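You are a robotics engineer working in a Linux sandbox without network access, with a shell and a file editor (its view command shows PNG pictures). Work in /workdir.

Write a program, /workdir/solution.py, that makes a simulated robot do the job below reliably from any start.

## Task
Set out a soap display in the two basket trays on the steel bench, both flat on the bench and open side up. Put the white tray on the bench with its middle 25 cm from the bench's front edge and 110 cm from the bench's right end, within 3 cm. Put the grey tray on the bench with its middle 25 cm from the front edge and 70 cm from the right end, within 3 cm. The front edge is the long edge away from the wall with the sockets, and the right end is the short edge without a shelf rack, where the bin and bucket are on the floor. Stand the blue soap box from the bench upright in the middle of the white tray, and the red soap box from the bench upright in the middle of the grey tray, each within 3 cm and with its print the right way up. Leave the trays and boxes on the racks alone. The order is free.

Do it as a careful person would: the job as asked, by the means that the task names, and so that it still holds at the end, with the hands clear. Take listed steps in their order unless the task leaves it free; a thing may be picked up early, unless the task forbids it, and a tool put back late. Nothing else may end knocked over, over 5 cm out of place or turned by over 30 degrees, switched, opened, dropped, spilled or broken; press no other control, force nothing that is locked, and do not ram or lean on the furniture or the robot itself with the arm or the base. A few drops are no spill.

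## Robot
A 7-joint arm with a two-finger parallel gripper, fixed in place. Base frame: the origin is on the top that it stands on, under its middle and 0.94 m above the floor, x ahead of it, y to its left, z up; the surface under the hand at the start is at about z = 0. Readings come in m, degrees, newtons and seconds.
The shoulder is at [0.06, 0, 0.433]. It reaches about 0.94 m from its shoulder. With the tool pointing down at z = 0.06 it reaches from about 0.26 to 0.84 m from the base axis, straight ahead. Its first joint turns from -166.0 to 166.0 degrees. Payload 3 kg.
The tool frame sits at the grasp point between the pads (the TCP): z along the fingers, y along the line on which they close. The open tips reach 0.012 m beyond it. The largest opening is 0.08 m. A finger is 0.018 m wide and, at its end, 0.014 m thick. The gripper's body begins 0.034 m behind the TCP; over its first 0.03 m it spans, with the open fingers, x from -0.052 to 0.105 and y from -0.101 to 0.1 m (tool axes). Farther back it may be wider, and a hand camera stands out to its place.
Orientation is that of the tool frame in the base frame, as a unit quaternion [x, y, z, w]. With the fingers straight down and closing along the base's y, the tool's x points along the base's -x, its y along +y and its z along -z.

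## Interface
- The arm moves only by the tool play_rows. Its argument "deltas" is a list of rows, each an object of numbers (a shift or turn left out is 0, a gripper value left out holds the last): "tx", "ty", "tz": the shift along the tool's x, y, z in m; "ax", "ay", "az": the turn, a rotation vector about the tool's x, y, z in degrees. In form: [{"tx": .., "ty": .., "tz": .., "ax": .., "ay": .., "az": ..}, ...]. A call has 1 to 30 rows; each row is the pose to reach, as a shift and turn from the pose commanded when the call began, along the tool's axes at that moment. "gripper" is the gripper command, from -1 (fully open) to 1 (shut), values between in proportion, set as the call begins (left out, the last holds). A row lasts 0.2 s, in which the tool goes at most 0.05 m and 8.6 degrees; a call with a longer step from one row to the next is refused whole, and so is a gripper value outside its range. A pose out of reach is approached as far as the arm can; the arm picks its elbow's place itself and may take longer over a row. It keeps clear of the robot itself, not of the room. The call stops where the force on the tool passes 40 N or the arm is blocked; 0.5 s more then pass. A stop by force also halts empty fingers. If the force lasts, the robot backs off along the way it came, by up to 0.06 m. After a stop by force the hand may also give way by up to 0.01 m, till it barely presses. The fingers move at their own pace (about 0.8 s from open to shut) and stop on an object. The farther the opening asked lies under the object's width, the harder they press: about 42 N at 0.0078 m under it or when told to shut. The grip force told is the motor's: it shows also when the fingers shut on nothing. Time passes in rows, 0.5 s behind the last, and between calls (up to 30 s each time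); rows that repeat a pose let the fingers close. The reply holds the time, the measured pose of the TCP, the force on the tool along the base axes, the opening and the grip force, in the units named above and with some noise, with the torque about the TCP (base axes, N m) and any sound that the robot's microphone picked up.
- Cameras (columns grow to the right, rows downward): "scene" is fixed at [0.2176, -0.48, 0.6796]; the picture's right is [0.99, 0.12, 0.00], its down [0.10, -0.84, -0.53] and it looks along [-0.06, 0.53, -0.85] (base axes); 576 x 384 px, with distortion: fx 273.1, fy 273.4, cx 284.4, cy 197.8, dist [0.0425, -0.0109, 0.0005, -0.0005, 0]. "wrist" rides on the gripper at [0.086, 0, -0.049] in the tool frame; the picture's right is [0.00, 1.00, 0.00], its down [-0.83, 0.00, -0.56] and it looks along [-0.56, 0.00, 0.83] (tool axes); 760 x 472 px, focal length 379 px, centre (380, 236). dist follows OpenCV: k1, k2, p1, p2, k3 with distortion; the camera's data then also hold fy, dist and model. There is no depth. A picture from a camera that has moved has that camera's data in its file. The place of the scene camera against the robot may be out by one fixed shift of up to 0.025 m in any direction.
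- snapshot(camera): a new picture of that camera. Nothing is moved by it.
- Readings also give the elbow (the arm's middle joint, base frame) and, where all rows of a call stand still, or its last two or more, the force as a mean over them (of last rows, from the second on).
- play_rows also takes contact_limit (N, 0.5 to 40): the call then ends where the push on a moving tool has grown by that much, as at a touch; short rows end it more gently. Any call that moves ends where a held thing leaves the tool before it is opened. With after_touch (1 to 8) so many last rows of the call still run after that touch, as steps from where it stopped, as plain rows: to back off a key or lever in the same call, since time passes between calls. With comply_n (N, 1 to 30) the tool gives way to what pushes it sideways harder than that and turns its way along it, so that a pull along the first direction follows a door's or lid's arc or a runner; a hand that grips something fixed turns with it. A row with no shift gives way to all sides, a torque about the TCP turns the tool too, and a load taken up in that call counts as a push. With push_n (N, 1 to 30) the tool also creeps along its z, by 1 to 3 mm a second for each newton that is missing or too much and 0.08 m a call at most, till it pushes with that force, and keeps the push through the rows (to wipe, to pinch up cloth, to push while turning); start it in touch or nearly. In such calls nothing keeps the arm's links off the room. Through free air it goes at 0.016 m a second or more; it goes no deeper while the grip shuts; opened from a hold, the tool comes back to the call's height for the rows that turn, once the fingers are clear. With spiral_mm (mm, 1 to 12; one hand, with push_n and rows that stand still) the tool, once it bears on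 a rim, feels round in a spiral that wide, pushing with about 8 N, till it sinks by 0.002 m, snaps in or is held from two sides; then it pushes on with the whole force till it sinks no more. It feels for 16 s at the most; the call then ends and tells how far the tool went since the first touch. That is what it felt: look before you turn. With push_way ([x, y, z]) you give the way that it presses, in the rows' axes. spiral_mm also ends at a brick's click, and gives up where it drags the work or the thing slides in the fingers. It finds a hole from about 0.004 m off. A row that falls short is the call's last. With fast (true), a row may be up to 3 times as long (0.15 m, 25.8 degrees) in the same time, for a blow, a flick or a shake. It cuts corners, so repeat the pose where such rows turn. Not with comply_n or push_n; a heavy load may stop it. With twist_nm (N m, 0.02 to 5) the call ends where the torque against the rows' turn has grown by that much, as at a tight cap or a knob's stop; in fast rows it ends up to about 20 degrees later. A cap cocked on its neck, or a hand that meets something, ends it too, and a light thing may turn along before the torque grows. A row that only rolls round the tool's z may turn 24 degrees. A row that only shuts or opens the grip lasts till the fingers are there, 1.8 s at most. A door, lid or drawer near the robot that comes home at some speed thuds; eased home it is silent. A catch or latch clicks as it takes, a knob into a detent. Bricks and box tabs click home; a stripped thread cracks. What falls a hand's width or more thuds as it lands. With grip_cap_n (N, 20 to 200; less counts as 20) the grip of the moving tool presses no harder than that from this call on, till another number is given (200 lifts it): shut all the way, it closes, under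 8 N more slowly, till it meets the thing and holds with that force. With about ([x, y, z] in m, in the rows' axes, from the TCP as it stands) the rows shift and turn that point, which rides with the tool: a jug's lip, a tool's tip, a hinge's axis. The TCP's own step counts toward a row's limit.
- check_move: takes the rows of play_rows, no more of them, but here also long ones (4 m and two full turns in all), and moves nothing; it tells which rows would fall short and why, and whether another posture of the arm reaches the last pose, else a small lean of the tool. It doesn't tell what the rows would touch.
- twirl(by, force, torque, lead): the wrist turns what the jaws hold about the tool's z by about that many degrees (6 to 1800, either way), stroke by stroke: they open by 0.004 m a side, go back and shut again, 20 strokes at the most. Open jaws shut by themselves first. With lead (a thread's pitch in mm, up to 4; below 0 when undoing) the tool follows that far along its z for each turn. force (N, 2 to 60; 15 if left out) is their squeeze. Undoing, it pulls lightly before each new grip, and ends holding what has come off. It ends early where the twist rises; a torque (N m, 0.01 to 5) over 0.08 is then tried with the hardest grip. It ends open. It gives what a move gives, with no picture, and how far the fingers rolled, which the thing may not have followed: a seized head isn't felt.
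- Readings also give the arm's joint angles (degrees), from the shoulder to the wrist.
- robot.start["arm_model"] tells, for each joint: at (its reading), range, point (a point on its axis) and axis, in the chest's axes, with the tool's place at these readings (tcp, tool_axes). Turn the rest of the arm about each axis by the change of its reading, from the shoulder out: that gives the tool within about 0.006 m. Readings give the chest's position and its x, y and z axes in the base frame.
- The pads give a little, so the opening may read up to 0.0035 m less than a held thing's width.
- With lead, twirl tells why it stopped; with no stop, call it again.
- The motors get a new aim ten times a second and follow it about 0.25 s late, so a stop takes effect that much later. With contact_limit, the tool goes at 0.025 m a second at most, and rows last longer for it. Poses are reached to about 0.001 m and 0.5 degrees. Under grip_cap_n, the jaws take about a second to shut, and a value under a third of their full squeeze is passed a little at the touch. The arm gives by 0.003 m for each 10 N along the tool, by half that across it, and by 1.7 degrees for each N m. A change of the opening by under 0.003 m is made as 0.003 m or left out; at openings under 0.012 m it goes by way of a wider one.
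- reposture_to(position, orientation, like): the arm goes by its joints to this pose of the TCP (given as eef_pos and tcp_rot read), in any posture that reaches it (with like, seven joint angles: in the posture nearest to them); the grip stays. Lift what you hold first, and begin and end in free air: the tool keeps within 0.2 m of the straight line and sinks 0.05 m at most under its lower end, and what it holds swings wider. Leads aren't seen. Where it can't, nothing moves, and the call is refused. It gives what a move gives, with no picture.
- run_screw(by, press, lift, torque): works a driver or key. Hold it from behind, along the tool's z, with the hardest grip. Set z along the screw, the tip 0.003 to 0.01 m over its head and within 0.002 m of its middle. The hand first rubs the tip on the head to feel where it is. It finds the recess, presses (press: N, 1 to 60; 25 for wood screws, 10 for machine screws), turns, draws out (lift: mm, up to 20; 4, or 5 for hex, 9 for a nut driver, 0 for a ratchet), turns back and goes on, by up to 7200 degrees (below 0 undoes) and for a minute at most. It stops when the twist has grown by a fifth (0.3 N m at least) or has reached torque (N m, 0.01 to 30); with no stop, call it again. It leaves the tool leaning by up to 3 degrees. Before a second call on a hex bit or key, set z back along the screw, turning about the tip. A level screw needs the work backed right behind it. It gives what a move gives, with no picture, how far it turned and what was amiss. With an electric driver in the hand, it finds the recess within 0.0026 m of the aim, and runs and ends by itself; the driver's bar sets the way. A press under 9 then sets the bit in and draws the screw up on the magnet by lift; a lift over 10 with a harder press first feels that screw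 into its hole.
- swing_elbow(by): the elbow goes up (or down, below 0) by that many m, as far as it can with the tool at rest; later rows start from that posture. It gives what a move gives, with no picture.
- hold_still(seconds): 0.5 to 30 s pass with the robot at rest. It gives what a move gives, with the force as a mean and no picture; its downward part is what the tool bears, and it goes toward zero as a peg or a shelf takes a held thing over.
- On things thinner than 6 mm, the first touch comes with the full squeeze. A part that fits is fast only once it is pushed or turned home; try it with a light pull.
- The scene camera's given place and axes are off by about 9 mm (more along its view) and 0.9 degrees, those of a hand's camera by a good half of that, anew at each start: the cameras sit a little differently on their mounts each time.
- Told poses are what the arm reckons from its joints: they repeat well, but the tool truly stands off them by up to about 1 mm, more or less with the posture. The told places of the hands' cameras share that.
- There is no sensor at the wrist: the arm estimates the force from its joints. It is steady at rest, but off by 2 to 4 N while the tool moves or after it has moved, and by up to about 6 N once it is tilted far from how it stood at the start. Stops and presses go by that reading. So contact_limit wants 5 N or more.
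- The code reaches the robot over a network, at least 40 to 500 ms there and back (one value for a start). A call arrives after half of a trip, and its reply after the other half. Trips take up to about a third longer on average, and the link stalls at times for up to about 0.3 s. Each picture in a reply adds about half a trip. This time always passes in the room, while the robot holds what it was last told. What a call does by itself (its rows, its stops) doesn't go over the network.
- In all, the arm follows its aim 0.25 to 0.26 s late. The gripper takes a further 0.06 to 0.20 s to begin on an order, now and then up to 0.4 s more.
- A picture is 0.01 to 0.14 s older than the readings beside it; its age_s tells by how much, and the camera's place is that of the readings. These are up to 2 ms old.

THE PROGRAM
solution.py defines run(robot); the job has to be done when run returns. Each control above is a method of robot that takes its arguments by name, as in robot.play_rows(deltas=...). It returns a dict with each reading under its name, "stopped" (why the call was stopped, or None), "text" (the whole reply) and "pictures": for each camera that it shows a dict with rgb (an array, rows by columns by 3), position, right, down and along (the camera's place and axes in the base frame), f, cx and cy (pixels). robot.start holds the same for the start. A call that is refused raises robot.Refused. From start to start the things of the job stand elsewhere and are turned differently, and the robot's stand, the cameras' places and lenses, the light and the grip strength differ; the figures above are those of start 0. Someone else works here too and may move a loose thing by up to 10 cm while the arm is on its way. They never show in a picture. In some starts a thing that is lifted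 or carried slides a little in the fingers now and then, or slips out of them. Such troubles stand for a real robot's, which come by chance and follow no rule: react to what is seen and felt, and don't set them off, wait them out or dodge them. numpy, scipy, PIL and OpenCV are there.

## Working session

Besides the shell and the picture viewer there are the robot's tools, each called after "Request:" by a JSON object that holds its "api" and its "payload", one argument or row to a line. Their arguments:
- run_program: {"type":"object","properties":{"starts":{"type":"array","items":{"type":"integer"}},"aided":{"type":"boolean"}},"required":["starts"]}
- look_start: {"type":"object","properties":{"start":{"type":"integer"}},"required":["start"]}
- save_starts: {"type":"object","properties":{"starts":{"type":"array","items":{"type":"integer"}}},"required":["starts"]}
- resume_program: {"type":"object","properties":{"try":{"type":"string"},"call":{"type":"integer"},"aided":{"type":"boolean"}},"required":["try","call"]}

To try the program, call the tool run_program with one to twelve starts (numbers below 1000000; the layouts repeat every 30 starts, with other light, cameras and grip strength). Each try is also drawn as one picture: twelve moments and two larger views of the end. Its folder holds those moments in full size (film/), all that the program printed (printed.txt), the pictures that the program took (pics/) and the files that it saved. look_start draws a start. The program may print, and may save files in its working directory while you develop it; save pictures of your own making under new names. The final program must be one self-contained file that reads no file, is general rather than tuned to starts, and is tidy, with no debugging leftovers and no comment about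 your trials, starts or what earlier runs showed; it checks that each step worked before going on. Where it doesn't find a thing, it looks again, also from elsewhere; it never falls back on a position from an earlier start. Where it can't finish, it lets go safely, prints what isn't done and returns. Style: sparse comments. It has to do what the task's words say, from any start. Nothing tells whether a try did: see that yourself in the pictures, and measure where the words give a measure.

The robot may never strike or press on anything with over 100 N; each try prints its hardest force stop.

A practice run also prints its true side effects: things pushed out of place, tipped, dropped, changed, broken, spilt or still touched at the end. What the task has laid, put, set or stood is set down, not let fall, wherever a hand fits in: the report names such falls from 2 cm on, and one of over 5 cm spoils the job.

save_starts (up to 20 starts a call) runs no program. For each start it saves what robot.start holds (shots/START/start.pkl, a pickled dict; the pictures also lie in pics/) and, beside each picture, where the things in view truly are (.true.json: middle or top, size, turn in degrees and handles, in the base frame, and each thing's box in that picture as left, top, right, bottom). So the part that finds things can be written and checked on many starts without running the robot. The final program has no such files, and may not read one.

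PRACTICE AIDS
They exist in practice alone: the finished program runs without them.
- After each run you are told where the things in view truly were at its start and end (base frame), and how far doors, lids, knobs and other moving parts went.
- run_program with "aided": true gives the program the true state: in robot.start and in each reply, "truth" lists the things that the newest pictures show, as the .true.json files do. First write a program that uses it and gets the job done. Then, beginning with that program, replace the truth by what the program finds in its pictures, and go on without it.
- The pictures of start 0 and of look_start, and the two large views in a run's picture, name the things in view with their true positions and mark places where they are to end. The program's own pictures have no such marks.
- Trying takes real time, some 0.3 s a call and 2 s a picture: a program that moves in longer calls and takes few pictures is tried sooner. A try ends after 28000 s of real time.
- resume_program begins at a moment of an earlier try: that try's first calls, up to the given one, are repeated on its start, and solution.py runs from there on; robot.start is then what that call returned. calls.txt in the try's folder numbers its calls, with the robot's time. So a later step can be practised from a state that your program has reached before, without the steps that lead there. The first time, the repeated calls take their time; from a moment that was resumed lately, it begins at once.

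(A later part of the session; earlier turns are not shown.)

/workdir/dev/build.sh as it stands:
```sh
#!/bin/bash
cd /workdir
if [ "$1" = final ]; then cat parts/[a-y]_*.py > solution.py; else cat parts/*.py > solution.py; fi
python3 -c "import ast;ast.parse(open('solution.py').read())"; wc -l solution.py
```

Request:
{"api": "save_starts", "payload": {
  "starts": [20143,20144,20145,20146,20147,20148,20149,20150,20151,20152,20153,20154,20155,20156,20157,20158,20159,20160,20161,20162]
}}

```text
shots/20143: start.pkl, pics/000_scene.true.json, pics/000_wrist.true.json
shots/20144: start.pkl, pics/000_scene.true.json, pics/000_wrist.true.json
shots/20145: start.pkl, pics/000_scene.true.json, pics/000_wrist.true.json
shots/20146: start.pkl, pics/000_scene.true.json, pics/000_wrist.true.json
shots/20147: start.pkl, pics/000_scene.true.json, pics/000_wrist.true.json
shots/20148: start.pkl, pics/000_scene.true.json, pics/000_wrist.true.json
shots/20149: start.pkl, pics/000_scene.true.json, pics/000_wrist.true.json
shots/20150: start.pkl, pics/000_scene.true.json, pics/000_wrist.true.json
shots/20151: start.pkl, pics/000_scene.true.json, pics/000_wrist.true.json
shots/20152: start.pkl, pics/000_scene.true.json, pics/000_wrist.true.json
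shots/20153: start.pkl, pics/000_scene.true.json, pics/000_wrist.true.json
shots/20154: start.pkl, pics/000_scene.true.json, pics/000_wrist.true.json
shots/20155: start.pkl, pics/000_scene.true.json, pics/000_wrist.true.json
shots/20156: start.pkl, pics/000_scene.true.json, pics/000_wrist.true.json
shots/20157: start.pkl, pics/000_scene.true.json, pics/000_wrist.true.json
shots/20158: start.pkl, pics/000_scene.true.json, pics/000_wrist.true.json
shots/20159: start.pkl, pics/000_scene.true.json, pics/000_wrist.true.json
shots/20160: start.pkl, pics/000_scene.true.json, pics/000_wrist.true.json
shots/20161: start.pkl, pics/000_scene.true.json, pics/000_wrist.true.json
shots/20162: start.pkl, pics/000_scene.true.json, pics/000_wrist.true.json
```

Request:
{"api": "save_starts", "payload": {
  "starts": [20163,20164,20165,20166,20167,20168,20169,20170,20171,20172,20173,20174,20175,20176,20177,20178,20179,20180,20181,20182]
}}

```text
shots/20163: start.pkl, pics/000_scene.true.json, pics/000_wrist.true.json
shots/20164: start.pkl, pics/000_scene.true.json, pics/000_wrist.true.json
shots/20165: start.pkl, pics/000_scene.true.json, pics/000_wrist.true.json
shots/20166: start.pkl, pics/000_scene.true.json, pics/000_wrist.true.json
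shots/20167: start.pkl, pics/000_scene.true.json, pics/000_wrist.true.json
shots/20168: start.pkl, pics/000_scene.true.json, pics/000_wrist.true.json
shots/20169: start.pkl, pics/000_scene.true.json, pics/000_wrist.true.json
shots/20170: start.pkl, pics/000_scene.true.json, pics/000_wrist.true.json
shots/20171: start.pkl, pics/000_scene.true.json, pics/000_wrist.true.json
shots/20172: start.pkl, pics/000_scene.true.json, pics/000_wrist.true.json
shots/20173: start.pkl, pics/000_scene.true.json, pics/000_wrist.true.json
shots/20174: start.pkl, pics/000_scene.true.json, pics/000_wrist.true.json
shots/20175: start.pkl, pics/000_scene.true.json, pics/000_wrist.true.json
shots/20176: start.pkl, pics/000_scene.true.json, pics/000_wrist.true.json
shots/20177: start.pkl, pics/000_scene.true.json, pics/000_wrist.true.json
shots/20178: start.pkl, pics/000_scene.true.json, pics/000_wrist.true.json
shots/20179: start.pkl, pics/000_scene.true.json, pics/000_wrist.true.json
shots/20180: start.pkl, pics/000_scene.true.json, pics/000_wrist.true.json
shots/20181: start.pkl, pics/000_scene.true.json, pics/000_wrist.true.json
shots/20182: start.pkl, pics/000_scene.true.json, pics/000_wrist.true.json
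```

```bash
cd /workdir; cat > dev/extreme.py <<'E'
import glob,cv2,numpy as np
F={}
P={int(p.split('/')[1].split('start')[-1]):p for p in glob.glob('runs/*/pics/000_wrist.png') if int(p.split('/')[1][:3]) not in range(36,40)}; tried=set(P)
P.update({int(p.split('/')[1]):p for p in glob.glob('shots/*/pics/000_wrist.png')})
for s,p in P.items():
    im=cv2.imread(p).astype(np.float32); g=np.log(im.mean(2)+12)
    L=(cv2.GaussianBlur(im,(0,0),2)/255)**2.2+1e-3
    fine=np.abs(g-cv2.GaussianBlur(g,(0,0),1)); mid=np.abs(g-cv2.GaussianBlur(g,(0,0),3))
    F[s]=np.log([np.median(L[...,1]),np.median(L[...,0]/L[...,1]),np.median(L[...,2]/L[...,1]),np.percentile(fine,99.5)/np.percentile(mid,99.5),np.median(fine)+1e-4])
S=np.array(list(F)); X=np.array([F[s]-np.median([F[t] for t in F if t%30==s%30],axis=0) for s in S])
for k,n in enumerate(('level','b/g','r/g','sharp','noise')):
    o=np.argsort(X[:,k]); f=lambda I:' '.join(f"{S[i]}{'*' if S[i] in tried else ''}:{np.exp(X[i,k]):.2f}" for i in I)
    print(n,'low',f(o[:5]),'| high',f(o[::-1][:5]))
print(len(S))
E
python3 dev/extreme.py; dev/build.sh
```

```text
level low 20078:0.29 20137:0.35 12093*:0.41 12186*:0.41 15265*:0.43 | high 18233*:4.11 12*:2.26 12558*:2.14 213*:1.89 18002*:1.87
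b/g low 15232*:0.69 151*:0.73 28*:0.80 3132*:0.80 6*:0.81 | high 9200*:1.27 12372*:1.25 3000*:1.20 20116:1.20 20118:1.19
r/g low 20116:0.74 9200*:0.75 20077:0.77 3000*:0.81 36*:0.81 | high 15232*:1.64 56*:1.38 20175:1.31 20046:1.24 28*:1.24
sharp low 647*:0.63 20170:0.65 20016:0.65 771*:0.67 20050:0.67 | high 20075:1.70 56*:1.69 12093*:1.65 20071:1.58 20021:1.56
noise low 20136:0.32 20016:0.34 18233*:0.36 16*:0.38 18068*:0.39 | high 20130:2.55 20073:2.39 20032:2.26 20033:2.06 20063:2.01
316
1433 solution.py
```

```bash
cd /workdir; ls; ls runs | tail -5; wc -l parts/*; cat dev/build.sh
```

```text
dev
parts
pics
runs
shots
solution.py
start0
view
044_start18200
044_start18233
044_start18266
044_start18299
045_start18233
  228 parts/a_head.py
  316 parts/b_vision.py
   75 parts/c_bench.py
  151 parts/d_arm.py
  331 parts/e_plan.py
  235 parts/f_job.py
   97 parts/z_debug.py
 1433 total
#!/bin/bash
cd /workdir
if [ "$1" = final ]; then cat parts/[a-y]_*.py > solution.py; else cat parts/*.py > solution.py; fi
python3 -c "import ast;ast.parse(open('solution.py').read())"; wc -l solution.py
```

```bash
cd /workdir; cat parts/a_head.py parts/b_vision.py
```

```text
"""Soap display: stand each soap box in its tray, then slide the trays to their places on the bench."""
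import itertools
from dataclasses import dataclass, replace
from functools import partial

import cv2
import numpy as np
from scipy.optimize import least_squares
from scipy.spatial.transform import Rotation

# The job: tray middles as (from the right end, from the front edge), and the tray that each box goes in.
PLACES = {"white": (1.10, 0.25), "grey": (0.70, 0.25)}
TRAY_OF = {"blue": "white", "red": "grey"}

BOX_HALF = np.array([0.065, 0.030, 0.0375])
PRINTED = 0.033  # the contrast from which a face counts as lettered
TRAY_HALF = np.array([0.177, 0.147])
TRAY_CORNER, RIM_WIDTH = 0.048, 0.006
RIM_Z, HANDLE_Z, TRAY_FLOOR_Z = 0.063, 0.077, 0.003
FLOOR_Z = -0.94
BACK_ROW_Y, BACK_ROW_Z = 0.58, 0.22  # the strip along the wall is taken by other things

SHOULDER = np.array([0.06, 0.0, 0.433])
UPPER_ARM, FOREARM, FOREARM_KINK, WRIST_OFFSET, HAND_LENGTH = 0.3266, 0.3928, 0.212, 0.088, 0.207
MID_ROLL = 40.0  # the hand's roll with the last joint in the middle of its range
UP = np.array([0.0, 0.0, 1.0])
TOOL_DOWN = np.diag([-1.0, 1.0, -1.0])
STAND_MIDDLE, STAND_HALF, STAND_TOP = np.array([-0.025, 0.0]), np.array([0.175, 0.132]), 0.1

ON_THE_FLAT = np.eye(6)[[0, 1, 5]]  # the freedoms of a thing that rests on the bench


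class Trouble(Exception):
    """The job cannot go on."""


# ---------------------------------------------------------------- geometry

def turn(axis, degrees):
    c, s = np.cos(np.radians(degrees)), np.sin(np.radians(degrees))
    i, j = {"x": (1, 2), "y": (2, 0), "z": (0, 1)}[axis]
    R = np.eye(3)
    R[i, i], R[i, j], R[j, i], R[j, j] = c, -s, s, c
    return R


def wrap(degrees, period=360.0):
    return (degrees + period / 2) % period - period / 2


def heading(v):
    return float(np.degrees(np.arctan2(v[1], v[0])))


def unit(v):
    return v / (np.linalg.norm(v, axis=-1, keepdims=True) + 1e-12)


def dot(a, b):
    return np.sum(a * b, axis=-1, keepdims=True)


def at_height(p, z):
    return np.array([p[0], p[1], z])


def flat_distance(a, b):
    return float(np.hypot(a[0] - b[0], a[1] - b[1]))


def angle_between(Ra, Rb):
    return float(np.degrees(Rotation.from_matrix(Ra.T @ Rb).magnitude()))


def blend(Ra, Rb, t):
    return Ra @ Rotation.from_rotvec(Rotation.from_matrix(Ra.T @ Rb).as_rotvec() * t).as_matrix()


def rounded_distance(xy, half, radius):
    """Signed distance from a rounded rectangle round the origin."""
    q = np.abs(xy) - half + radius
    return np.linalg.norm(np.maximum(q, 0), axis=-1) + np.minimum(q.max(axis=-1), 0) - radius


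def tray_rim(step=0.008):
    """Points and tangents of the rim's outer edge, with the raised handle at each end."""
    a, b = TRAY_HALF - TRAY_CORNER
    arc = np.linspace(0, np.pi / 2, 10)[1:-1]
    side = np.linspace(0, b, round(b / step))[1:]
    quarter = np.vstack([np.c_[np.full(len(side), TRAY_HALF[0]), side],
                         np.c_[a + TRAY_CORNER * np.cos(arc), b + TRAY_CORNER * np.sin(arc)],
                         np.c_[np.linspace(a, step / 2, round(a / step)), np.full(round(a / step), TRAY_HALF[1])]])
    half = np.vstack([[[TRAY_HALF[0], 0]], quarter, quarter[::-1] * [-1, 1]])
    xy = np.vstack([half, -half])
    bulge = np.cos(np.pi / 2 * np.minimum(np.abs(xy[:, 1]) / 0.082, 1)) ** 1.2
    points = np.c_[xy[:, 0] + np.sign(xy[:, 0]) * 0.004 * bulge, xy[:, 1], RIM_Z + (HANDLE_Z - RIM_Z) * bulge]
    return points, unit(np.roll(points, -1, 0) - np.roll(points, 1, 0))


def box_edges(step=0.005):
    """Points and tangents of a box's edges, and the normals of the two faces that meet there."""
    points, tangents, normals = [], [], []
    for k, si, sj in itertools.product(range(3), (-1, 1), (-1, 1)):
        along, ni, nj = np.eye(3)[k], si * np.eye(3)[(k + 1) % 3], sj * np.eye(3)[(k + 2) % 3]
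        span = BOX_HALF[k] - 0.004
        for t in np.linspace(-span, span, round(2 * span / step)):
            points.append((ni + nj) * (BOX_HALF - 0.0003) + t * along)
            tangents.append(along)
            normals.append((ni, nj))
    return np.array(points), np.array(tangents), np.array(normals)


RIM_POINTS, RIM_TANGENTS = tray_rim()
EDGE_POINTS, EDGE_TANGENTS, EDGE_NORMALS = box_edges()


@dataclass
class Body:
    p: np.ndarray
    R: np.ndarray
    quality: float = 0.0

    @property
    def yaw(self):
        return heading(self.R[:, 0])

    def world(self, points):
        return np.asarray(points) @ self.R.T + self.p

    def local(self, points):
        return (np.asarray(points) - self.p) @ self.R

    def placed(self, xy, yaw):
        return replace(self, p=at_height(xy, self.p[2]), R=turn("z", yaw - self.yaw) @ self.R)

    def way_to(self, target, step, degrees):
        n = 2 + int(max(flat_distance(self.p, target.p) / step, angle_between(self.R, target.R) / degrees))
        return [replace(self, p=self.p + (target.p - self.p) * t, R=blend(self.R, target.R, t)) for t in np.linspace(0, 1, n)]

    def nudged(self, step):
        """Moved by a shift and a rotation vector (radians), both along the base's axes."""
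        return replace(self, p=self.p + step[:3], R=Rotation.from_rotvec(step[3:]).as_matrix() @ self.R)


@dataclass
class Edge(Body):
    """A stretch of the bench's front edge, along x, with the bench on its +y side."""
    span: tuple = (-1.0, 1.0)

    def outline(self, eye):
        x = np.arange(*self.span, 0.01)
        return self.world(np.c_[x, 0 * x, 0 * x]), np.tile(self.R[:, 0], (len(x), 1))


class Bench(Edge):
    """Origin at the front right corner, x to the right, y toward the wall."""

    def outline(self, eye):
        front, along = super().outline(eye)
        y = np.arange(0.02, 0.7, 0.005)
        return (np.vstack([front, self.world(np.c_[0 * y, y, 0 * y])]),
                np.vstack([along, np.tile(self.R[:, 1], (len(y), 1))]))

    def goal(self, colour):
        from_end, from_front = PLACES[colour]
        return Tray(self.world([-from_end, from_front, 0.0]), self.R)


class Tray(Body):
    def outline(self, eye):
        return self.world(RIM_POINTS), RIM_TANGENTS @ self.R.T

    def distance(self, points):
        return rounded_distance(self.local(points)[..., :2], TRAY_HALF, TRAY_CORNER)

    def gap(self, points):
        """How far the points keep from its slanted wall."""
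        local = self.local(points)
        distance = rounded_distance(local[..., :2], TRAY_HALF, TRAY_CORNER)
        top = np.where(np.abs(local[..., 1]) < 0.075, HANDLE_Z, RIM_Z)
        inset = 0.004 + 0.33 * np.maximum(RIM_Z - local[..., 2], 0)
        return np.maximum(np.maximum(distance, -distance - inset), local[..., 2] - top)

    def hides(self, points, eye):
        at_rim = points + (eye - points) * np.maximum(RIM_Z - points[..., 2:], 0) / (eye[2] - points[..., 2:])
        return (self.distance(points) < -0.005) != (self.distance(at_rim) < -0.005)


class Box(Body):
    """x along its length, y across its front and back, z toward its printed top."""

    def outline(self, eye):
        facing = np.einsum("nkc,nc->nk", EDGE_NORMALS, unit(self.local(eye) - EDGE_POINTS))
        seen = facing.max(axis=1) > 0.05
        return self.world(EDGE_POINTS[seen]), EDGE_TANGENTS[seen] @ self.R.T

    def gap(self, points):
        return rounded_distance(self.local(points), BOX_HALF, 0.0)

    def hides(self, points, eye):
        start, ray = self.local(eye), self.local(points) - self.local(eye)
        ends = (np.array([-1, 1])[:, None, None] * (BOX_HALF + 0.003) - start) / (ray + 1e-12)
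        enter, leave = ends.min(axis=0).max(axis=1), ends.max(axis=0).min(axis=1)
        return (enter < leave) & (enter < 1)

    def resting(self, z):
        """The same box with its lowest point at that height."""
        return replace(self, p=at_height(self.p, z + np.abs(self.R[2]) @ BOX_HALF))

    def face(self, axis, side, share, step):
        """A grid of points over the middle of a face."""
        i, j = (k for k in range(3) if k != axis)
        a, b = np.meshgrid(*(np.arange(-share * BOX_HALF[k], share * BOX_HALF[k], step) + step / 2 for k in (i, j)))
        return self.p + side * BOX_HALF[axis] * self.R[:, axis] + a[..., None] * self.R[:, i] + b[..., None] * self.R[:, j]

    @property
    def bottom(self):
        return float(self.p[2] - np.abs(self.R[2]) @ BOX_HALF)

    @property
    def upright(self):
        return self.R[2, 2] > 0.98

    @property
    def yaw(self):
        return heading(self.R[:, 0] if abs(self.R[2, 0]) < 0.7 else self.R[:, 1])


# ---------------------------------------------------------------- pictures

def sample(image, uv):
    uv = np.asarray(uv, np.float32)
    flat = uv.reshape(-1, uv.shape[-2], 2)
    out = cv2.remap(image, flat, None, cv2.INTER_LINEAR, borderMode=cv2.BORDER_CONSTANT)
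    return out.reshape(uv.shape[:-1] + image.shape[2:])


def blur(image, sigma):
    return cv2.GaussianBlur(image, (0, 0), sigma)


class View:
    """A picture of the hand camera, with the camera's pose corrected by the calibration."""

    def __init__(self, picture, tcp, tool, gap):
        self.rgb = picture["rgb"]
        self.f = picture["f"]
        self.centre = np.array([picture["cx"], picture["cy"]]) - 0.5
        axes = np.column_stack([picture["right"], picture["down"], picture["along"]])
        self.told = np.array(picture["position"], float), Rotation.from_matrix(axes).as_matrix()
        self.hand = tcp, tool, gap
        self.keypoints, self.paints = None, {}
        r, g, b = cv2.split(np.log(blur(self.rgb.astype(np.float32), 0.8) + 12))
        self.tone = cv2.merge([(r + g + b) / 3, 1.5 * blur(r - g, 0.8), 2.0 * blur(b - g, 0.8)])
        self.correct(np.zeros(6))
        self.mask_fingers(30)

    def correct(self, offset):
        p, R = self.told
        self.p, self.R = p + R @ offset[:3], R @ Rotation.from_rotvec(offset[3:]).as_matrix()

    def mask_fingers(self, margin):
        tcp, tool, gap = self.hand
        mask = np.zeros(self.rgb.shape[:2], np.uint8)
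        mask[3:-3, 3:-3] = 1
        for side in (-1, 1):
            corners = [(x, side * (gap / 2 + y), z) for x in (-0.011, 0.011)
                       for y, z in ((-0.001, 0.013), (0.015, 0.013), (-0.001, -0.03), (0.027, -0.03))]
            hull = cv2.convexHull(self.project(np.array(corners) @ tool.T + tcp).astype(np.int32))
            cv2.fillConvexPoly(mask, hull, 0)
            cv2.polylines(mask, [hull], True, 0, 2 * margin)
        self.mask = mask.astype(np.float32)

    def project(self, points):
        q = (np.asarray(points) - self.p) @ self.R
        return np.where(q[..., 2:] > 0.005, q[..., :2] / np.maximum(q[..., 2:], 0.005) * self.f + self.centre, -1e4)

    def shows(self, points):
        return sample(self.mask, self.project(points)) > 0.99

    def rays(self, uv):
        return unit(np.c_[(uv - self.centre) / self.f, np.ones(len(uv))] @ self.R.T)

    def paint(self, colour):
        """0 to 1: how red or blue each pixel is, whatever the exposure and cast. Differences of light outlast glare."""
        if not self.paints:
            light = (blur(self.rgb.astype(np.float32), 1.0) / 255) ** 2.2
            coarse = light[::4, ::4] + 1e-4
            r, g, b = cv2.split(light / np.median(coarse / coarse[..., 1:2], axis=(0, 1)).clip(0.6, 1.7) ** 0.85)
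            level = np.minimum(g + 0.004, 1.3 * np.percentile(coarse[..., 1], 30))
            for name, excess in (("red", r - 1.4 * np.maximum(g, b)), ("blue", b - np.maximum(g, r))):
                self.paints[name] = np.clip((excess / level - 0.45) / 0.5, 0, 1) * (g < 0.6)
        return self.paints[colour]

    def features(self):
        if self.keypoints is None:
            grey = cv2.createCLAHE(2.0, (4, 4)).apply(cv2.cvtColor(self.rgb, cv2.COLOR_RGB2GRAY))
            sift = cv2.SIFT_create(1500, contrastThreshold=0.02, enable_precise_upscale=True)
            keys, codes = sift.detectAndCompute(grey, self.mask.astype(np.uint8))
            if len(keys) < 2:
                self.keypoints = np.zeros((2, 2)), np.zeros((2, 128), np.float32)
            else:
                self.keypoints = np.array([k.pt for k in keys]), np.sqrt(codes / codes.sum(1, keepdims=True))
        return self.keypoints


def seen_in(view, points, others):
    return view.shows(points) & ~np.any([other.hides(points, view.p) for other in others], axis=0)


def find_edges(view, points, tangents, reach):
    """The best edge within `reach` pixels across each model point: its pixel, normal, strength and miss."""
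    uv = view.project(points)
    along = unit(view.project(points + 0.001 * tangents) - uv)
    normal = along[:, ::-1] * [1, -1]
    steps = np.arange(-np.ceil(reach) - 2, np.ceil(reach) + 3)
    lines = uv[:, None] + steps[:, None] * normal[:, None]
    tone = sum(sample(view.tone, lines + t * along[:, None]) for t in (-1.5, 0, 1.5)) / 3
    slope = np.linalg.norm(tone[:, 2:] - tone[:, :-2], axis=2) / 2
    inner = slope[:, 1:-1]
    peaks = inner * ((inner >= slope[:, :-2]) & (inner >= slope[:, 2:]))
    k = np.argmax(np.sqrt(peaks) * np.exp(-0.5 * (steps[2:-2] / reach) ** 2), axis=1)
    rows = np.arange(len(uv))
    a, b, c = (slope[rows, k + d] for d in range(3))
    miss = steps[2:-2][k] + np.clip(0.5 * (c - a) / np.maximum(2 * b - a - c, 1e-6), -0.5, 0.5)
    found = uv + miss[:, None] * normal
    before, after = (sample(view.tone, found + t * along) for t in (-2.0, 2.0))
    straight = np.linalg.norm(after - before, axis=1) / 4 < 0.35 * b
    return found, normal, np.clip(peaks[rows, k] / 0.02, 0, 1) * np.where(straight, 1.0, 0.1), miss


def match_outline(thing, view, reach, others=()):
    """Pairs the thing's visible outline (in its own frame) with edges up to `reach` metres off."""
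    points, tangents = thing.outline(view.p)
    seen = seen_in(view, points, others)
    if seen.sum() < 8:
        return None
    points, tangents = points[seen], tangents[seen]
    scale = view.f / np.median(np.linalg.norm(points - view.p, axis=1))
    uv, normal, strength, miss = find_edges(view, points, tangents, max(2.0, reach * scale))
    return thing.local(points), uv, normal, strength, miss / max(1.0, 0.0007 * scale), seen.mean(), scale


def outline_error(thing, view, match):
    local, uv, normal, strength = match[:4]
    return strength * np.sum((view.project(thing.world(local)) - uv) * normal, axis=1)


def fit(thing, views, others=(), freedom=ON_THE_FLAT, reaches=(0.008, 0.005, 0.003, 0.002), in_view=0.6):
    """Pulls the thing's outline onto the edges in the views.

    Its quality is the share of the outline that they bear out, less if no view shows `in_view` of it.
    """
    probes = freedom * np.repeat([1e-4, 1e-3], 3)
    for reach in reaches:
        matches = [(v, m) for v in views if (m := match_outline(thing, v, reach, others))]
        if not matches:
            return replace(thing, quality=0.0)
        error, *moved = (np.concatenate([outline_error(t, v, m) for v, m in matches])
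                         for t in [thing] + [thing.nudged(d) for d in probes])
        J = (np.array(moved) - error).T
        spread = np.concatenate([np.full(len(m[0]), max(0.6, 0.3 * reach * m[6])) for _, m in matches])
        step = np.zeros(len(probes))
        for _ in range(5):
            weight = 1 / (spread ** 2 + (error + J @ step) ** 2)
            step = -np.linalg.solve(J.T @ (J * weight[:, None]) + 1e-4 * np.eye(len(step)), J.T @ (weight * error))
        thing = thing.nudged(step @ probes)
    matches = [m for v in views if (m := match_outline(thing, v, 0.002, others))]
    if not matches:
        return replace(thing, quality=0.0)
    support = np.concatenate([m[3] * (np.abs(m[4]) < 1.5) for m in matches])
    return replace(thing, quality=float(support.mean() * min(1.0, max(m[5] for m in matches) / in_view)))


# ---------------------------------------------------------------- hand camera calibration

def epipolar(a, b, uv_a, uv_b):
    """How far (pixels) matched rays miss each other, and the height at which they meet."""
    ra, rb, base = a.rays(uv_a), b.rays(uv_b), b.p - a.p
    na, nb = np.cross(base, ra), np.cross(base, rb)
    error = a.f * np.sum(na * rb, axis=1) / np.sqrt(np.sum(na ** 2 + nb ** 2, axis=1) + 1e-12)
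    cosine = np.sum(ra * rb, axis=1)
    depth = (ra @ base - cosine * (rb @ base)) / (1 - cosine ** 2 + 1e-9)
    return error, a.p[2] + ra[:, 2] * depth


def calibrate(views, things=(), offset=np.zeros(6)):
    """The camera's offset on its mount, from features seen in several views and from outlines of known size."""
    pairs = []
    for a, b in itertools.combinations(views, 2):
        (uv_a, code_a), (uv_b, code_b) = a.features(), b.features()
        good = np.array([(m.queryIdx, m.trainIdx) for m, n in cv2.BFMatcher().knnMatch(code_a, code_b, k=2)
                         if m.distance < 0.75 * n.distance], int).reshape(-1, 2)
        uv_a, uv_b = uv_a[good[:, 0]], uv_b[good[:, 1]]
        error, height = epipolar(a, b, uv_a, uv_b)
        keep = (np.abs(error) < 14) & (height > -0.06) & (height < 0.25)
        if keep.sum() >= 5:
            pairs.append((a, b, uv_a[keep], uv_b[keep]))
    units = np.r_[[0.004] * 3, [0.008] * 3, [0.004, 0.004, 0.02] * len(things)]
    x = np.r_[offset, np.zeros(3 * len(things))] / units

    def apply(x):
        for view in views:
            view.correct((x * units)[:6])
        return [t.nudged(d @ ON_THE_FLAT) for t, d in zip(things, (x * units)[6:].reshape(-1, 3))]

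    def errors(x):
        moved = apply(x)
        return np.concatenate([0.5 * x] + [epipolar(*pair)[0] for pair in pairs]
                              + [0.5 * outline_error(moved[i], v, m) for i, v, m in matches])

    for spread, reach in ((3.0, 0.006), (1.0, 0.004), (0.5, 0.002)):
        matches = [(i, v, m) for i, t in enumerate(apply(x)) for v in views if (m := match_outline(t, v, reach))]
        x = least_squares(errors, x, loss="cauchy", f_scale=spread, max_nfev=15).x
    apply(x)
    return (x * units)[:6]


# ---------------------------------------------------------------- trays and boxes

def plane_grid(frame, xs, ys, z):
    x, y = np.meshgrid(xs, ys)
    return frame.world(np.dstack([x, y, np.full_like(x, z)]))


def direction_field(views, grid):
    """Edge directions on a level plane as (cos 2a, sin 2a), scaled by clearness and averaged over the views."""
    field, count = np.zeros(grid.shape[:2] + (2,), np.float32), np.zeros(grid.shape[:2], np.float32)
    for view in views:
        uv = view.project(grid)
        seen = cv2.erode((sample(view.mask, uv) > 0.99).astype(np.float32), np.ones((5, 5)))
        tone = blur(sample(view.tone, uv), 0.7)
        gx, gy = cv2.Sobel(tone, -1, 1, 0, scale=1 / 8), cv2.Sobel(tone, -1, 0, 1, scale=1 / 8)
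        xx, yy, xy = (gx * gx).sum(2), (gy * gy).sum(2), (gx * gy).sum(2)
        field += np.dstack([xx - yy, 2 * xy]) * (seen / (xx + yy + 0.025 ** 2))[..., None]
        count += seen
    return blur(field / np.maximum(count, 1)[..., None], 0.8)


def scan(field, outline, tangents, cell, yaws, bonus, count):
    """The best few (column, row, yaw) for a flat outline in a direction field."""
    radius = int(np.linalg.norm(outline[:, :2], axis=1).max() / cell) + 2
    scores = []
    for yaw in yaws:
        points, along = outline @ turn("z", yaw).T, tangents @ turn("z", yaw).T
        col, row = (np.round(points[:, :2] / cell).astype(int) + radius).T
        double = 2 * np.arctan2(along[:, 1], along[:, 0])
        score = bonus.copy()
        for channel, weights in enumerate((-np.cos(double), -np.sin(double))):
            kernel = np.zeros((2 * radius + 1,) * 2, np.float32)
            np.add.at(kernel, (row, col), weights / len(outline))
            score += cv2.filter2D(field[..., channel], -1, kernel, borderType=cv2.BORDER_CONSTANT)
        scores.append(score)
    best, which = np.max(scores, axis=0), np.argmax(scores, axis=0)
    rows, cols = np.nonzero((best >= cv2.dilate(best, np.ones((7, 7)))) & (best > 0.08))
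    order = np.argsort(-best[rows, cols])[:count]
    return [(cols[i], rows[i], yaws[which[rows[i], cols[i]]]) for i in order]


def find_trays(views, frame, half):
    """Trays whose middles lie within `half` of the frame's origin, the clearest first."""
    cell = 0.003
    xs, ys = (np.arange(-h - 0.22, h + 0.22, cell) for h in half)
    grid = plane_grid(frame, xs, ys, RIM_Z)
    inside = (np.abs(ys)[:, None] <= half[1]) & (np.abs(xs) <= half[0])
    peaks = scan(direction_field(views, grid), RIM_POINTS, RIM_TANGENTS, cell, np.arange(0, 180, 2.5),
                 np.where(inside, 0, -1).astype(np.float32), 6)
    fits = [fit(Tray(at_height(grid[row, col], 0.0), turn("z", frame.yaw + yaw)), views) for col, row, yaw in peaks]
    trays = []
    for tray in sorted(fits, key=lambda t: -t.quality):
        if tray.quality > 0.5 and all(flat_distance(tray.p, t.p) > 0.24 for t in trays):
            trays.append(tray)
    return trays


def whiteness(tray, views):
    """High for the white tray; the grey one is darker and bluer."""
    floor = plane_grid(tray, np.linspace(-0.12, 0.12, 13), np.linspace(-0.1, 0.1, 11), TRAY_FLOOR_Z).reshape(-1, 3)
    return float(np.median(np.concatenate([sample(v.tone, v.project(floor))[v.shows(floor)] for v in views]) @ [1, 0, -1]))


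def paint_map(views, colour, grid):
    seen = sum(v.shows(grid).astype(np.float32) for v in views)
    return sum(sample(v.paint(colour) * v.mask, v.project(grid)) for v in views) / np.maximum(seen, 1)


def painted_spots(views, colour, frame, half):
    """Where box-sized patches of that colour lie within `half` of the frame's origin, the plainest first."""
    grid = plane_grid(frame, *(np.arange(-h, h, 0.005) for h in half), 0.05)
    paint = paint_map(views, colour, grid)
    patch = blur(paint, 5) - blur(paint, 14)
    peaks = (patch >= cv2.dilate(patch, np.ones((21, 21)))) & (patch > 0.015)
    return grid[peaks][np.argsort(-patch[peaks])[:6]]


def painted_share(box, views, colour, trays):
    """How much of what is seen of the box has its colour, leaving out its white back."""
    sums = np.zeros((3, 2, 2))
    for view, axis, side in itertools.product(views, range(3), range(2)):
        points = box.face(axis, 2 * side - 1, 0.95, 0.005)
        facing = (2 * side - 1) * box.R[:, axis] @ unit(view.p - points.mean(axis=(0, 1)))
        if facing > 0.1:
            weight = (facing - 0.1) * seen_in(view, points, trays)
            sums[axis, side] += np.sum(weight * sample(view.paint(colour), view.project(points))), np.sum(weight)
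    sums[1, np.argmin(sums[1] @ [1, -0.4])] = 0
    painted, seen = sums.sum(axis=(0, 1))
    return float(painted / (seen + 5))


def fit_box(box, views, colour, trays):
    box = fit(box, views, trays, in_view=0.5)
    share = painted_share(box, views, colour, trays)
    return replace(box, quality=box.quality * min(share / 0.35, 0.75 + 0.25 * share))


def find_box(views, colour, spots, trays):
    """The box of that colour, resting on any face near one of the spots. Its top and bottom may be swapped."""
    cell = 0.002
    span = np.arange(-0.16, 0.16, cell)
    near = np.hypot(*np.meshgrid(span, span)) < 0.075
    fits = []
    for spot, stance in itertools.product(spots, (np.eye(3), turn("x", 90), turn("y", 90))):
        box = Box(spot, stance).resting(TRAY_FLOOR_Z / 2)
        grid = plane_grid(Body(at_height(spot, 0), np.eye(3)), span, span, 2 * box.p[2] - box.bottom)
        lid = (EDGE_NORMALS @ stance[2]).max(axis=1) > 0.5
        bonus = np.where(near, 0.3 * blur(paint_map(views, colour, grid), 0.018 / cell), -1).astype(np.float32)
        peaks = scan(direction_field(views, grid), EDGE_POINTS[lid] @ stance.T, EDGE_TANGENTS[lid] @ stance.T,
                     cell, np.arange(0, 180, 4.0), bonus, 4)
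        fits += [fit_box(box.placed(grid[row, col], box.yaw + yaw), views, colour, trays) for col, row, yaw in peaks]
    return max(fits, key=lambda b: b.quality, default=None)


def print_on(box, side, views, trays):
    """How strong the lettering is on the box's +z or -z face; 0 if no view shows that face well."""
    points = box.face(2, side, 0.65, 0.001)
    strengths = []
    for view in views:
        seen = seen_in(view, points, trays)
        if seen.mean() > 0.6 and side * box.R[:, 2] @ unit(view.p - points.mean(axis=(0, 1))) > 0.4:
            light = sample(view.tone, view.project(points))[..., 0]
            strengths.append(np.percentile(np.abs(blur(light, 0.7) - blur(light, 3.0))[seen], 70))
    return float(max(strengths, default=0.0))
```

```bash
cd /workdir; cat parts/c_bench.py parts/d_arm.py
```

```text
# ---------------------------------------------------------------- the bench

def floor_beyond(edge, views):
    """How well the views agree on what lies just beyond the edge, if it is taken to be the floor."""
    grid = plane_grid(edge, np.arange(edge.span[0] - 0.8, edge.span[1] + 0.8, 0.008),
                      np.arange(-1.4, 0.0, 0.008), FLOOR_Z)
    total, squares, count = np.zeros((3,) + grid.shape[:2])
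    for view in views:
        crossing = edge.local(view.p + (grid - view.p) * view.p[2] / (view.p[2] - FLOOR_Z))
        seen = view.shows(grid) & (crossing[..., 1] < -0.01) & (crossing[..., 1] > -0.5)
        seen = cv2.erode(seen.astype(np.uint8), np.ones((11, 11)))
        light = sample(view.tone, view.project(grid))[..., 0]
        detail = np.clip(blur(light, 1.2) - blur(light, 2.5), -0.01, 0.01) * seen
        total, squares, count = total + detail, squares + detail ** 2, count + seen
    return float(np.sum(total ** 2 - squares) / (np.sum((count - 1) * squares) + 0.002))


def find_front(views):
    """The longest straight edge at bench height that has the floor, and not the wall, beyond it."""
    cell = 0.007
    grid = plane_grid(Body(np.zeros(3), np.eye(3)), np.arange(-0.6, 1.4, cell), np.arange(-1.3, 1.3, cell), 0.0)
    field = direction_field(views, grid)
    strength = np.linalg.norm(field, axis=2)
    clear = strength > 0.2
    points, strength = grid[clear], strength[clear]
    normal = np.degrees(np.arctan2(field[clear, 1], field[clear, 0])) / 2
    lines = []
    for angle in np.arange(0, 360, 0.5):
        along = np.abs(wrap(normal - angle, 180)) < 8
        offset = points[along] @ turn("z", angle)[:, 0]
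        votes, bins = np.histogram(offset, np.arange(0.0, 1.0, cell), weights=strength[along])
        votes = np.convolve(votes, [0.5, 1, 0.5], "same")
        lines.append((votes.max(), angle, bins[votes.argmax()] + cell / 2))
    edges = []
    for votes, angle, offset in sorted(lines, reverse=True):
        if len(edges) < 4 and all(abs(wrap(angle - e.yaw + 90)) > 15 for _, e in edges):
            edge = Edge(turn("z", angle)[:, 0] * offset, turn("z", angle + 90))
            local = edge.local(points)
            on_it = (np.abs(local[:, 1]) < 1.5 * cell) & (np.abs(wrap(normal - angle, 180)) < 8)
            if on_it.sum() > 50:
                edge = replace(edge, span=tuple(np.percentile(local[on_it, 0], (1, 99))))
                edges.append((votes * np.clip(floor_beyond(edge, views), 0.03, 0.5), edge))
    if not edges:
        return None
    edge = fit(max(edges, key=lambda e: e[0])[1], views, reaches=(0.015, 0.008, 0.005, 0.003))
    return edge if edge.quality > 0.35 and np.ptp(edge.span) > 0.6 else None


def find_right_end(front, views):
    """The bench's frame, from where its bluish top gives way to wall and floor on the right; None if not in view."""
    cell = 0.005
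    xs, ys = np.arange(-1.0, 2.0, cell), np.arange(-0.1, 0.65, cell)
    grid = plane_grid(front, xs, ys, 0.0)
    count = sum(v.shows(grid).astype(np.float32) for v in views)
    tone = sum(sample(v.tone, v.project(grid)) * v.shows(grid)[..., None] for v in views)
    blueness = (tone[..., 2] / 2.0 - tone[..., 1] / 1.5) / np.maximum(count, 1)
    known = (count > 0) & (np.linalg.norm(grid, axis=2) > 0.25)
    known_front = known & (xs > front.span[0]) & (xs < front.span[1])
    inner, outer = known_front & (ys > 0.02)[:, None], known_front & (ys < -0.03)[:, None]
    if not inner.any() or not outer.any():
        return None
    top, floor = np.percentile(blueness[inner], 65), np.median(blueness[outer])
    known &= (ys > 0.02)[:, None]
    share = (blueness - floor) / max(top - floor, 0.03)
    is_top = np.clip((share - 0.55) * 5, -1, 1) * (known & (blueness < top + 0.25))
    end = np.argmax(np.cumsum(is_top.sum(axis=0)))
    if xs[end] < 0 or -is_top[:, end + 4:end + 24].sum() * cell ** 2 < 0.012:
        return None
    across = (np.maximum(direction_field(views, grid)[..., 0], 0) * known).sum(axis=0)
    end += np.argmax(across[end - 8:end + 9]) - 8
    bench = Bench(front.world([xs[end], 0, 0]), front.R, span=(front.span[0] - xs[end], -0.02))
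    above = [v for v in views if bench.local(v.p)[1] > 0.02]
    return fit(bench, above or views) if across[end] * cell > 0.12 else None


# ---------------------------------------------------------------- the arm

def tool_axes(facing, tilt=0.0):
    """Fingers down, the camera looking toward `facing`; tilt swings the fingertips that way."""
    return turn("z", facing) @ turn("y", -tilt) @ TOOL_DOWN


def azimuth(p):
    return heading(p - SHOULDER)


def around_shoulder(angle, radius, z):
    return at_height(SHOULDER + radius * turn("z", angle)[:, 0], z)


def wrist_state(p, R):
    """With the elbow up: the shoulder's distance from the wrist, and the wrist's bend, sideways lean and roll."""
    z = R[..., 2]
    flange = p - HAND_LENGTH * z - SHOULDER
    out = level_out = unit(np.cross(z, np.cross(UP, flange)))
    level_left = np.cross(level_out, z)
    for _ in range(2):
        wrist = flange - WRIST_OFFSET * out
        stretch = np.sqrt(dot(wrist, wrist))
        cosine = (stretch ** 2 + FOREARM ** 2 - UPPER_ARM ** 2) / (2 * FOREARM * stretch)
        droop = np.arccos(np.minimum(cosine, 1)) + FOREARM_KINK - np.arcsin(wrist[..., 2:] / stretch)
        forearm = np.cos(droop) * unit(wrist * [1, 1, 0]) - np.sin(droop) * UP
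        bend, lean = dot(forearm, level_out), dot(forearm, level_left)
        out = unit(np.maximum(bend, 0.3) * level_out + lean * level_left)
    roll = wrap(np.degrees(np.arctan2(-dot(R[..., 1], out), -dot(R[..., 0], out))) - MID_ROLL) + MID_ROLL
    return stretch[..., 0], np.degrees(np.arcsin(bend[..., 0])), np.degrees(np.arcsin(lean[..., 0])), roll[..., 0]


def in_reach(p, R, slack=0.0):
    stretch, bend, lean, roll = wrist_state(p, R)
    off_axis = np.linalg.norm((p - HAND_LENGTH * R[..., 2] - SHOULDER)[..., :2], axis=-1)
    spare_roll = np.where(bend > -5, 149, 80)  # a wrist that is bent back may flip, which uses up the last joint's range
    return ((R[..., 2, 2] < -0.57) & (off_axis > 0.2 + slack) & (stretch > 0.225 + slack) & (stretch < 0.708 - slack)
            & (np.abs(roll - MID_ROLL) < spare_roll) & (bend > np.where(np.abs(lean) < 10, -26, 10)))


def untilted(R):
    return Rotation.align_vectors(-UP, R[:, 2])[0].as_matrix() @ R


def free_air(p):
    """A point high over p, at an easy distance from the shoulder."""
    return around_shoulder(azimuth(p), np.clip(flat_distance(p, SHOULDER), 0.35, 0.68), max(p[2], 0.3))


def straight(start, end, step):
    (pa, Ra), (pb, Rb) = start, end
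    n = int(max(np.linalg.norm(pb - pa) / step, angle_between(Ra, Rb) / min(7.5, 250 * step))) + 1
    return [(pa + (pb - pa) * t, blend(Ra, Rb, t)) for t in np.arange(1, n + 1) / n]


def through(poses, step):
    return [pose for a, b in zip(poses, poses[1:]) for pose in straight(a, b, step)]


def gripper_value(opening):
    return float(np.clip(1 - opening / 0.04, -1, 1))


class Arm:
    def __init__(self, robot):
        self.robot = robot
        self.reading = robot.start
        self.camera_offset = None

    @property
    def pose(self):
        return np.array(self.reading["eef_pos"]), Rotation.from_quat(self.reading["tcp_rot"]).as_matrix()

    @property
    def gap(self):
        return self.reading["finger_gap"]

    def is_at(self, p, R):
        return np.linalg.norm(self.pose[0] - p) < 0.008 and angle_between(self.pose[1], R) < 3

    def follow(self, poses, **options):
        """Runs through the poses and settles on the last. False if the call was stopped."""
        poses = poses + poses[-1:]
        while poses:
            p0, R0 = self.pose
            poses = straight(self.pose, poses[0], 0.048) + poses[1:]
            rows = [np.r_[R0.T @ (p - p0), Rotation.from_matrix(R0.T @ R).as_rotvec(degrees=True)] for p, R in poses[:30]]
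            deltas = [dict(zip(("tx", "ty", "tz", "ax", "ay", "az"), map(float, row))) for row in rows]
            self.reading = self.robot.play_rows(deltas=deltas, **options)
            if self.reading["stopped"]:
                return False
            if len(poses) > 30 and np.linalg.norm(self.pose[0] - poses[29][0]) > 0.03:
                return False
            poses = poses[30:]
        return True

    def line(self, p, R=None, step=0.04, **options):
        return self.follow(straight(self.pose, (p, self.pose[1] if R is None else R), step), **options)

    def withdraw(self):
        """Up into free air; if that falls short, once more gently while the wrist unwinds. True once there."""
        p, R = self.pose
        if p[2] < 0.29:
            self.follow(through([(p, R), (p + 0.04 * UP, R), (free_air(p), untilted(R))], 0.04))
        if self.pose[0][2] < 0.25:
            self.line(around_shoulder(azimuth(p), 0.45, 0.3), tool_axes(azimuth(p) + MID_ROLL), 0.01, contact_limit=15)
        return self.pose[0][2] > 0.25

    def hop(self, p, R):
        """Through free air by the joints, into the posture with the elbow up."""
        like = [azimuth(p), 0.0, 0.0, 110.0, 0.0, 70.0, -float(wrist_state(p, R)[3])]
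        try:
            self.reading = self.robot.reposture_to(position=p.tolist(), like=like,
                                                   orientation=Rotation.from_matrix(R).as_quat().tolist())
        except self.robot.Refused:
            self.line(p, R)

    def travel(self, p, R, **options):
        """Up, round the shoulder and down to a pose. True once there."""
        if not self.withdraw():
            return False
        start, over = azimuth(self.pose[0]), free_air(p)
        for angle in np.linspace(start, azimuth(p), int(abs(azimuth(p) - start) / 75) + 2)[1:-1]:
            self.hop(around_shoulder(angle, 0.45, 0.5), tool_axes(angle))
        if p[2] == over[2]:
            self.hop(over, R)
        else:
            self.hop(over, untilted(R))
            if np.linalg.norm(self.pose[0] - over) < 0.05:
                self.follow(through([self.pose, (p + 0.04 * UP, R), (p, R)], 0.035), **options)
        return self.is_at(p, R)

    def grip(self, opening):
        self.reading = self.robot.play_rows(deltas=[{}] * 5, gripper=gripper_value(opening))

    def look(self):
        self.reading = self.robot.play_rows(deltas=[{}])
        view = View(self.robot.snapshot(camera="wrist")["pictures"]["wrist"], *self.pose, self.gap)
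        if self.camera_offset is not None:
            view.correct(self.camera_offset)
            view.mask_fingers(8)
        return view

    def look_from(self, angle, radius, z, roll, tilt):
        if self.gap < 0.075 and self.withdraw():
            self.grip(0.08)
        self.travel(around_shoulder(angle, radius, z), tool_axes(angle + roll, tilt))
        return self.look()
```

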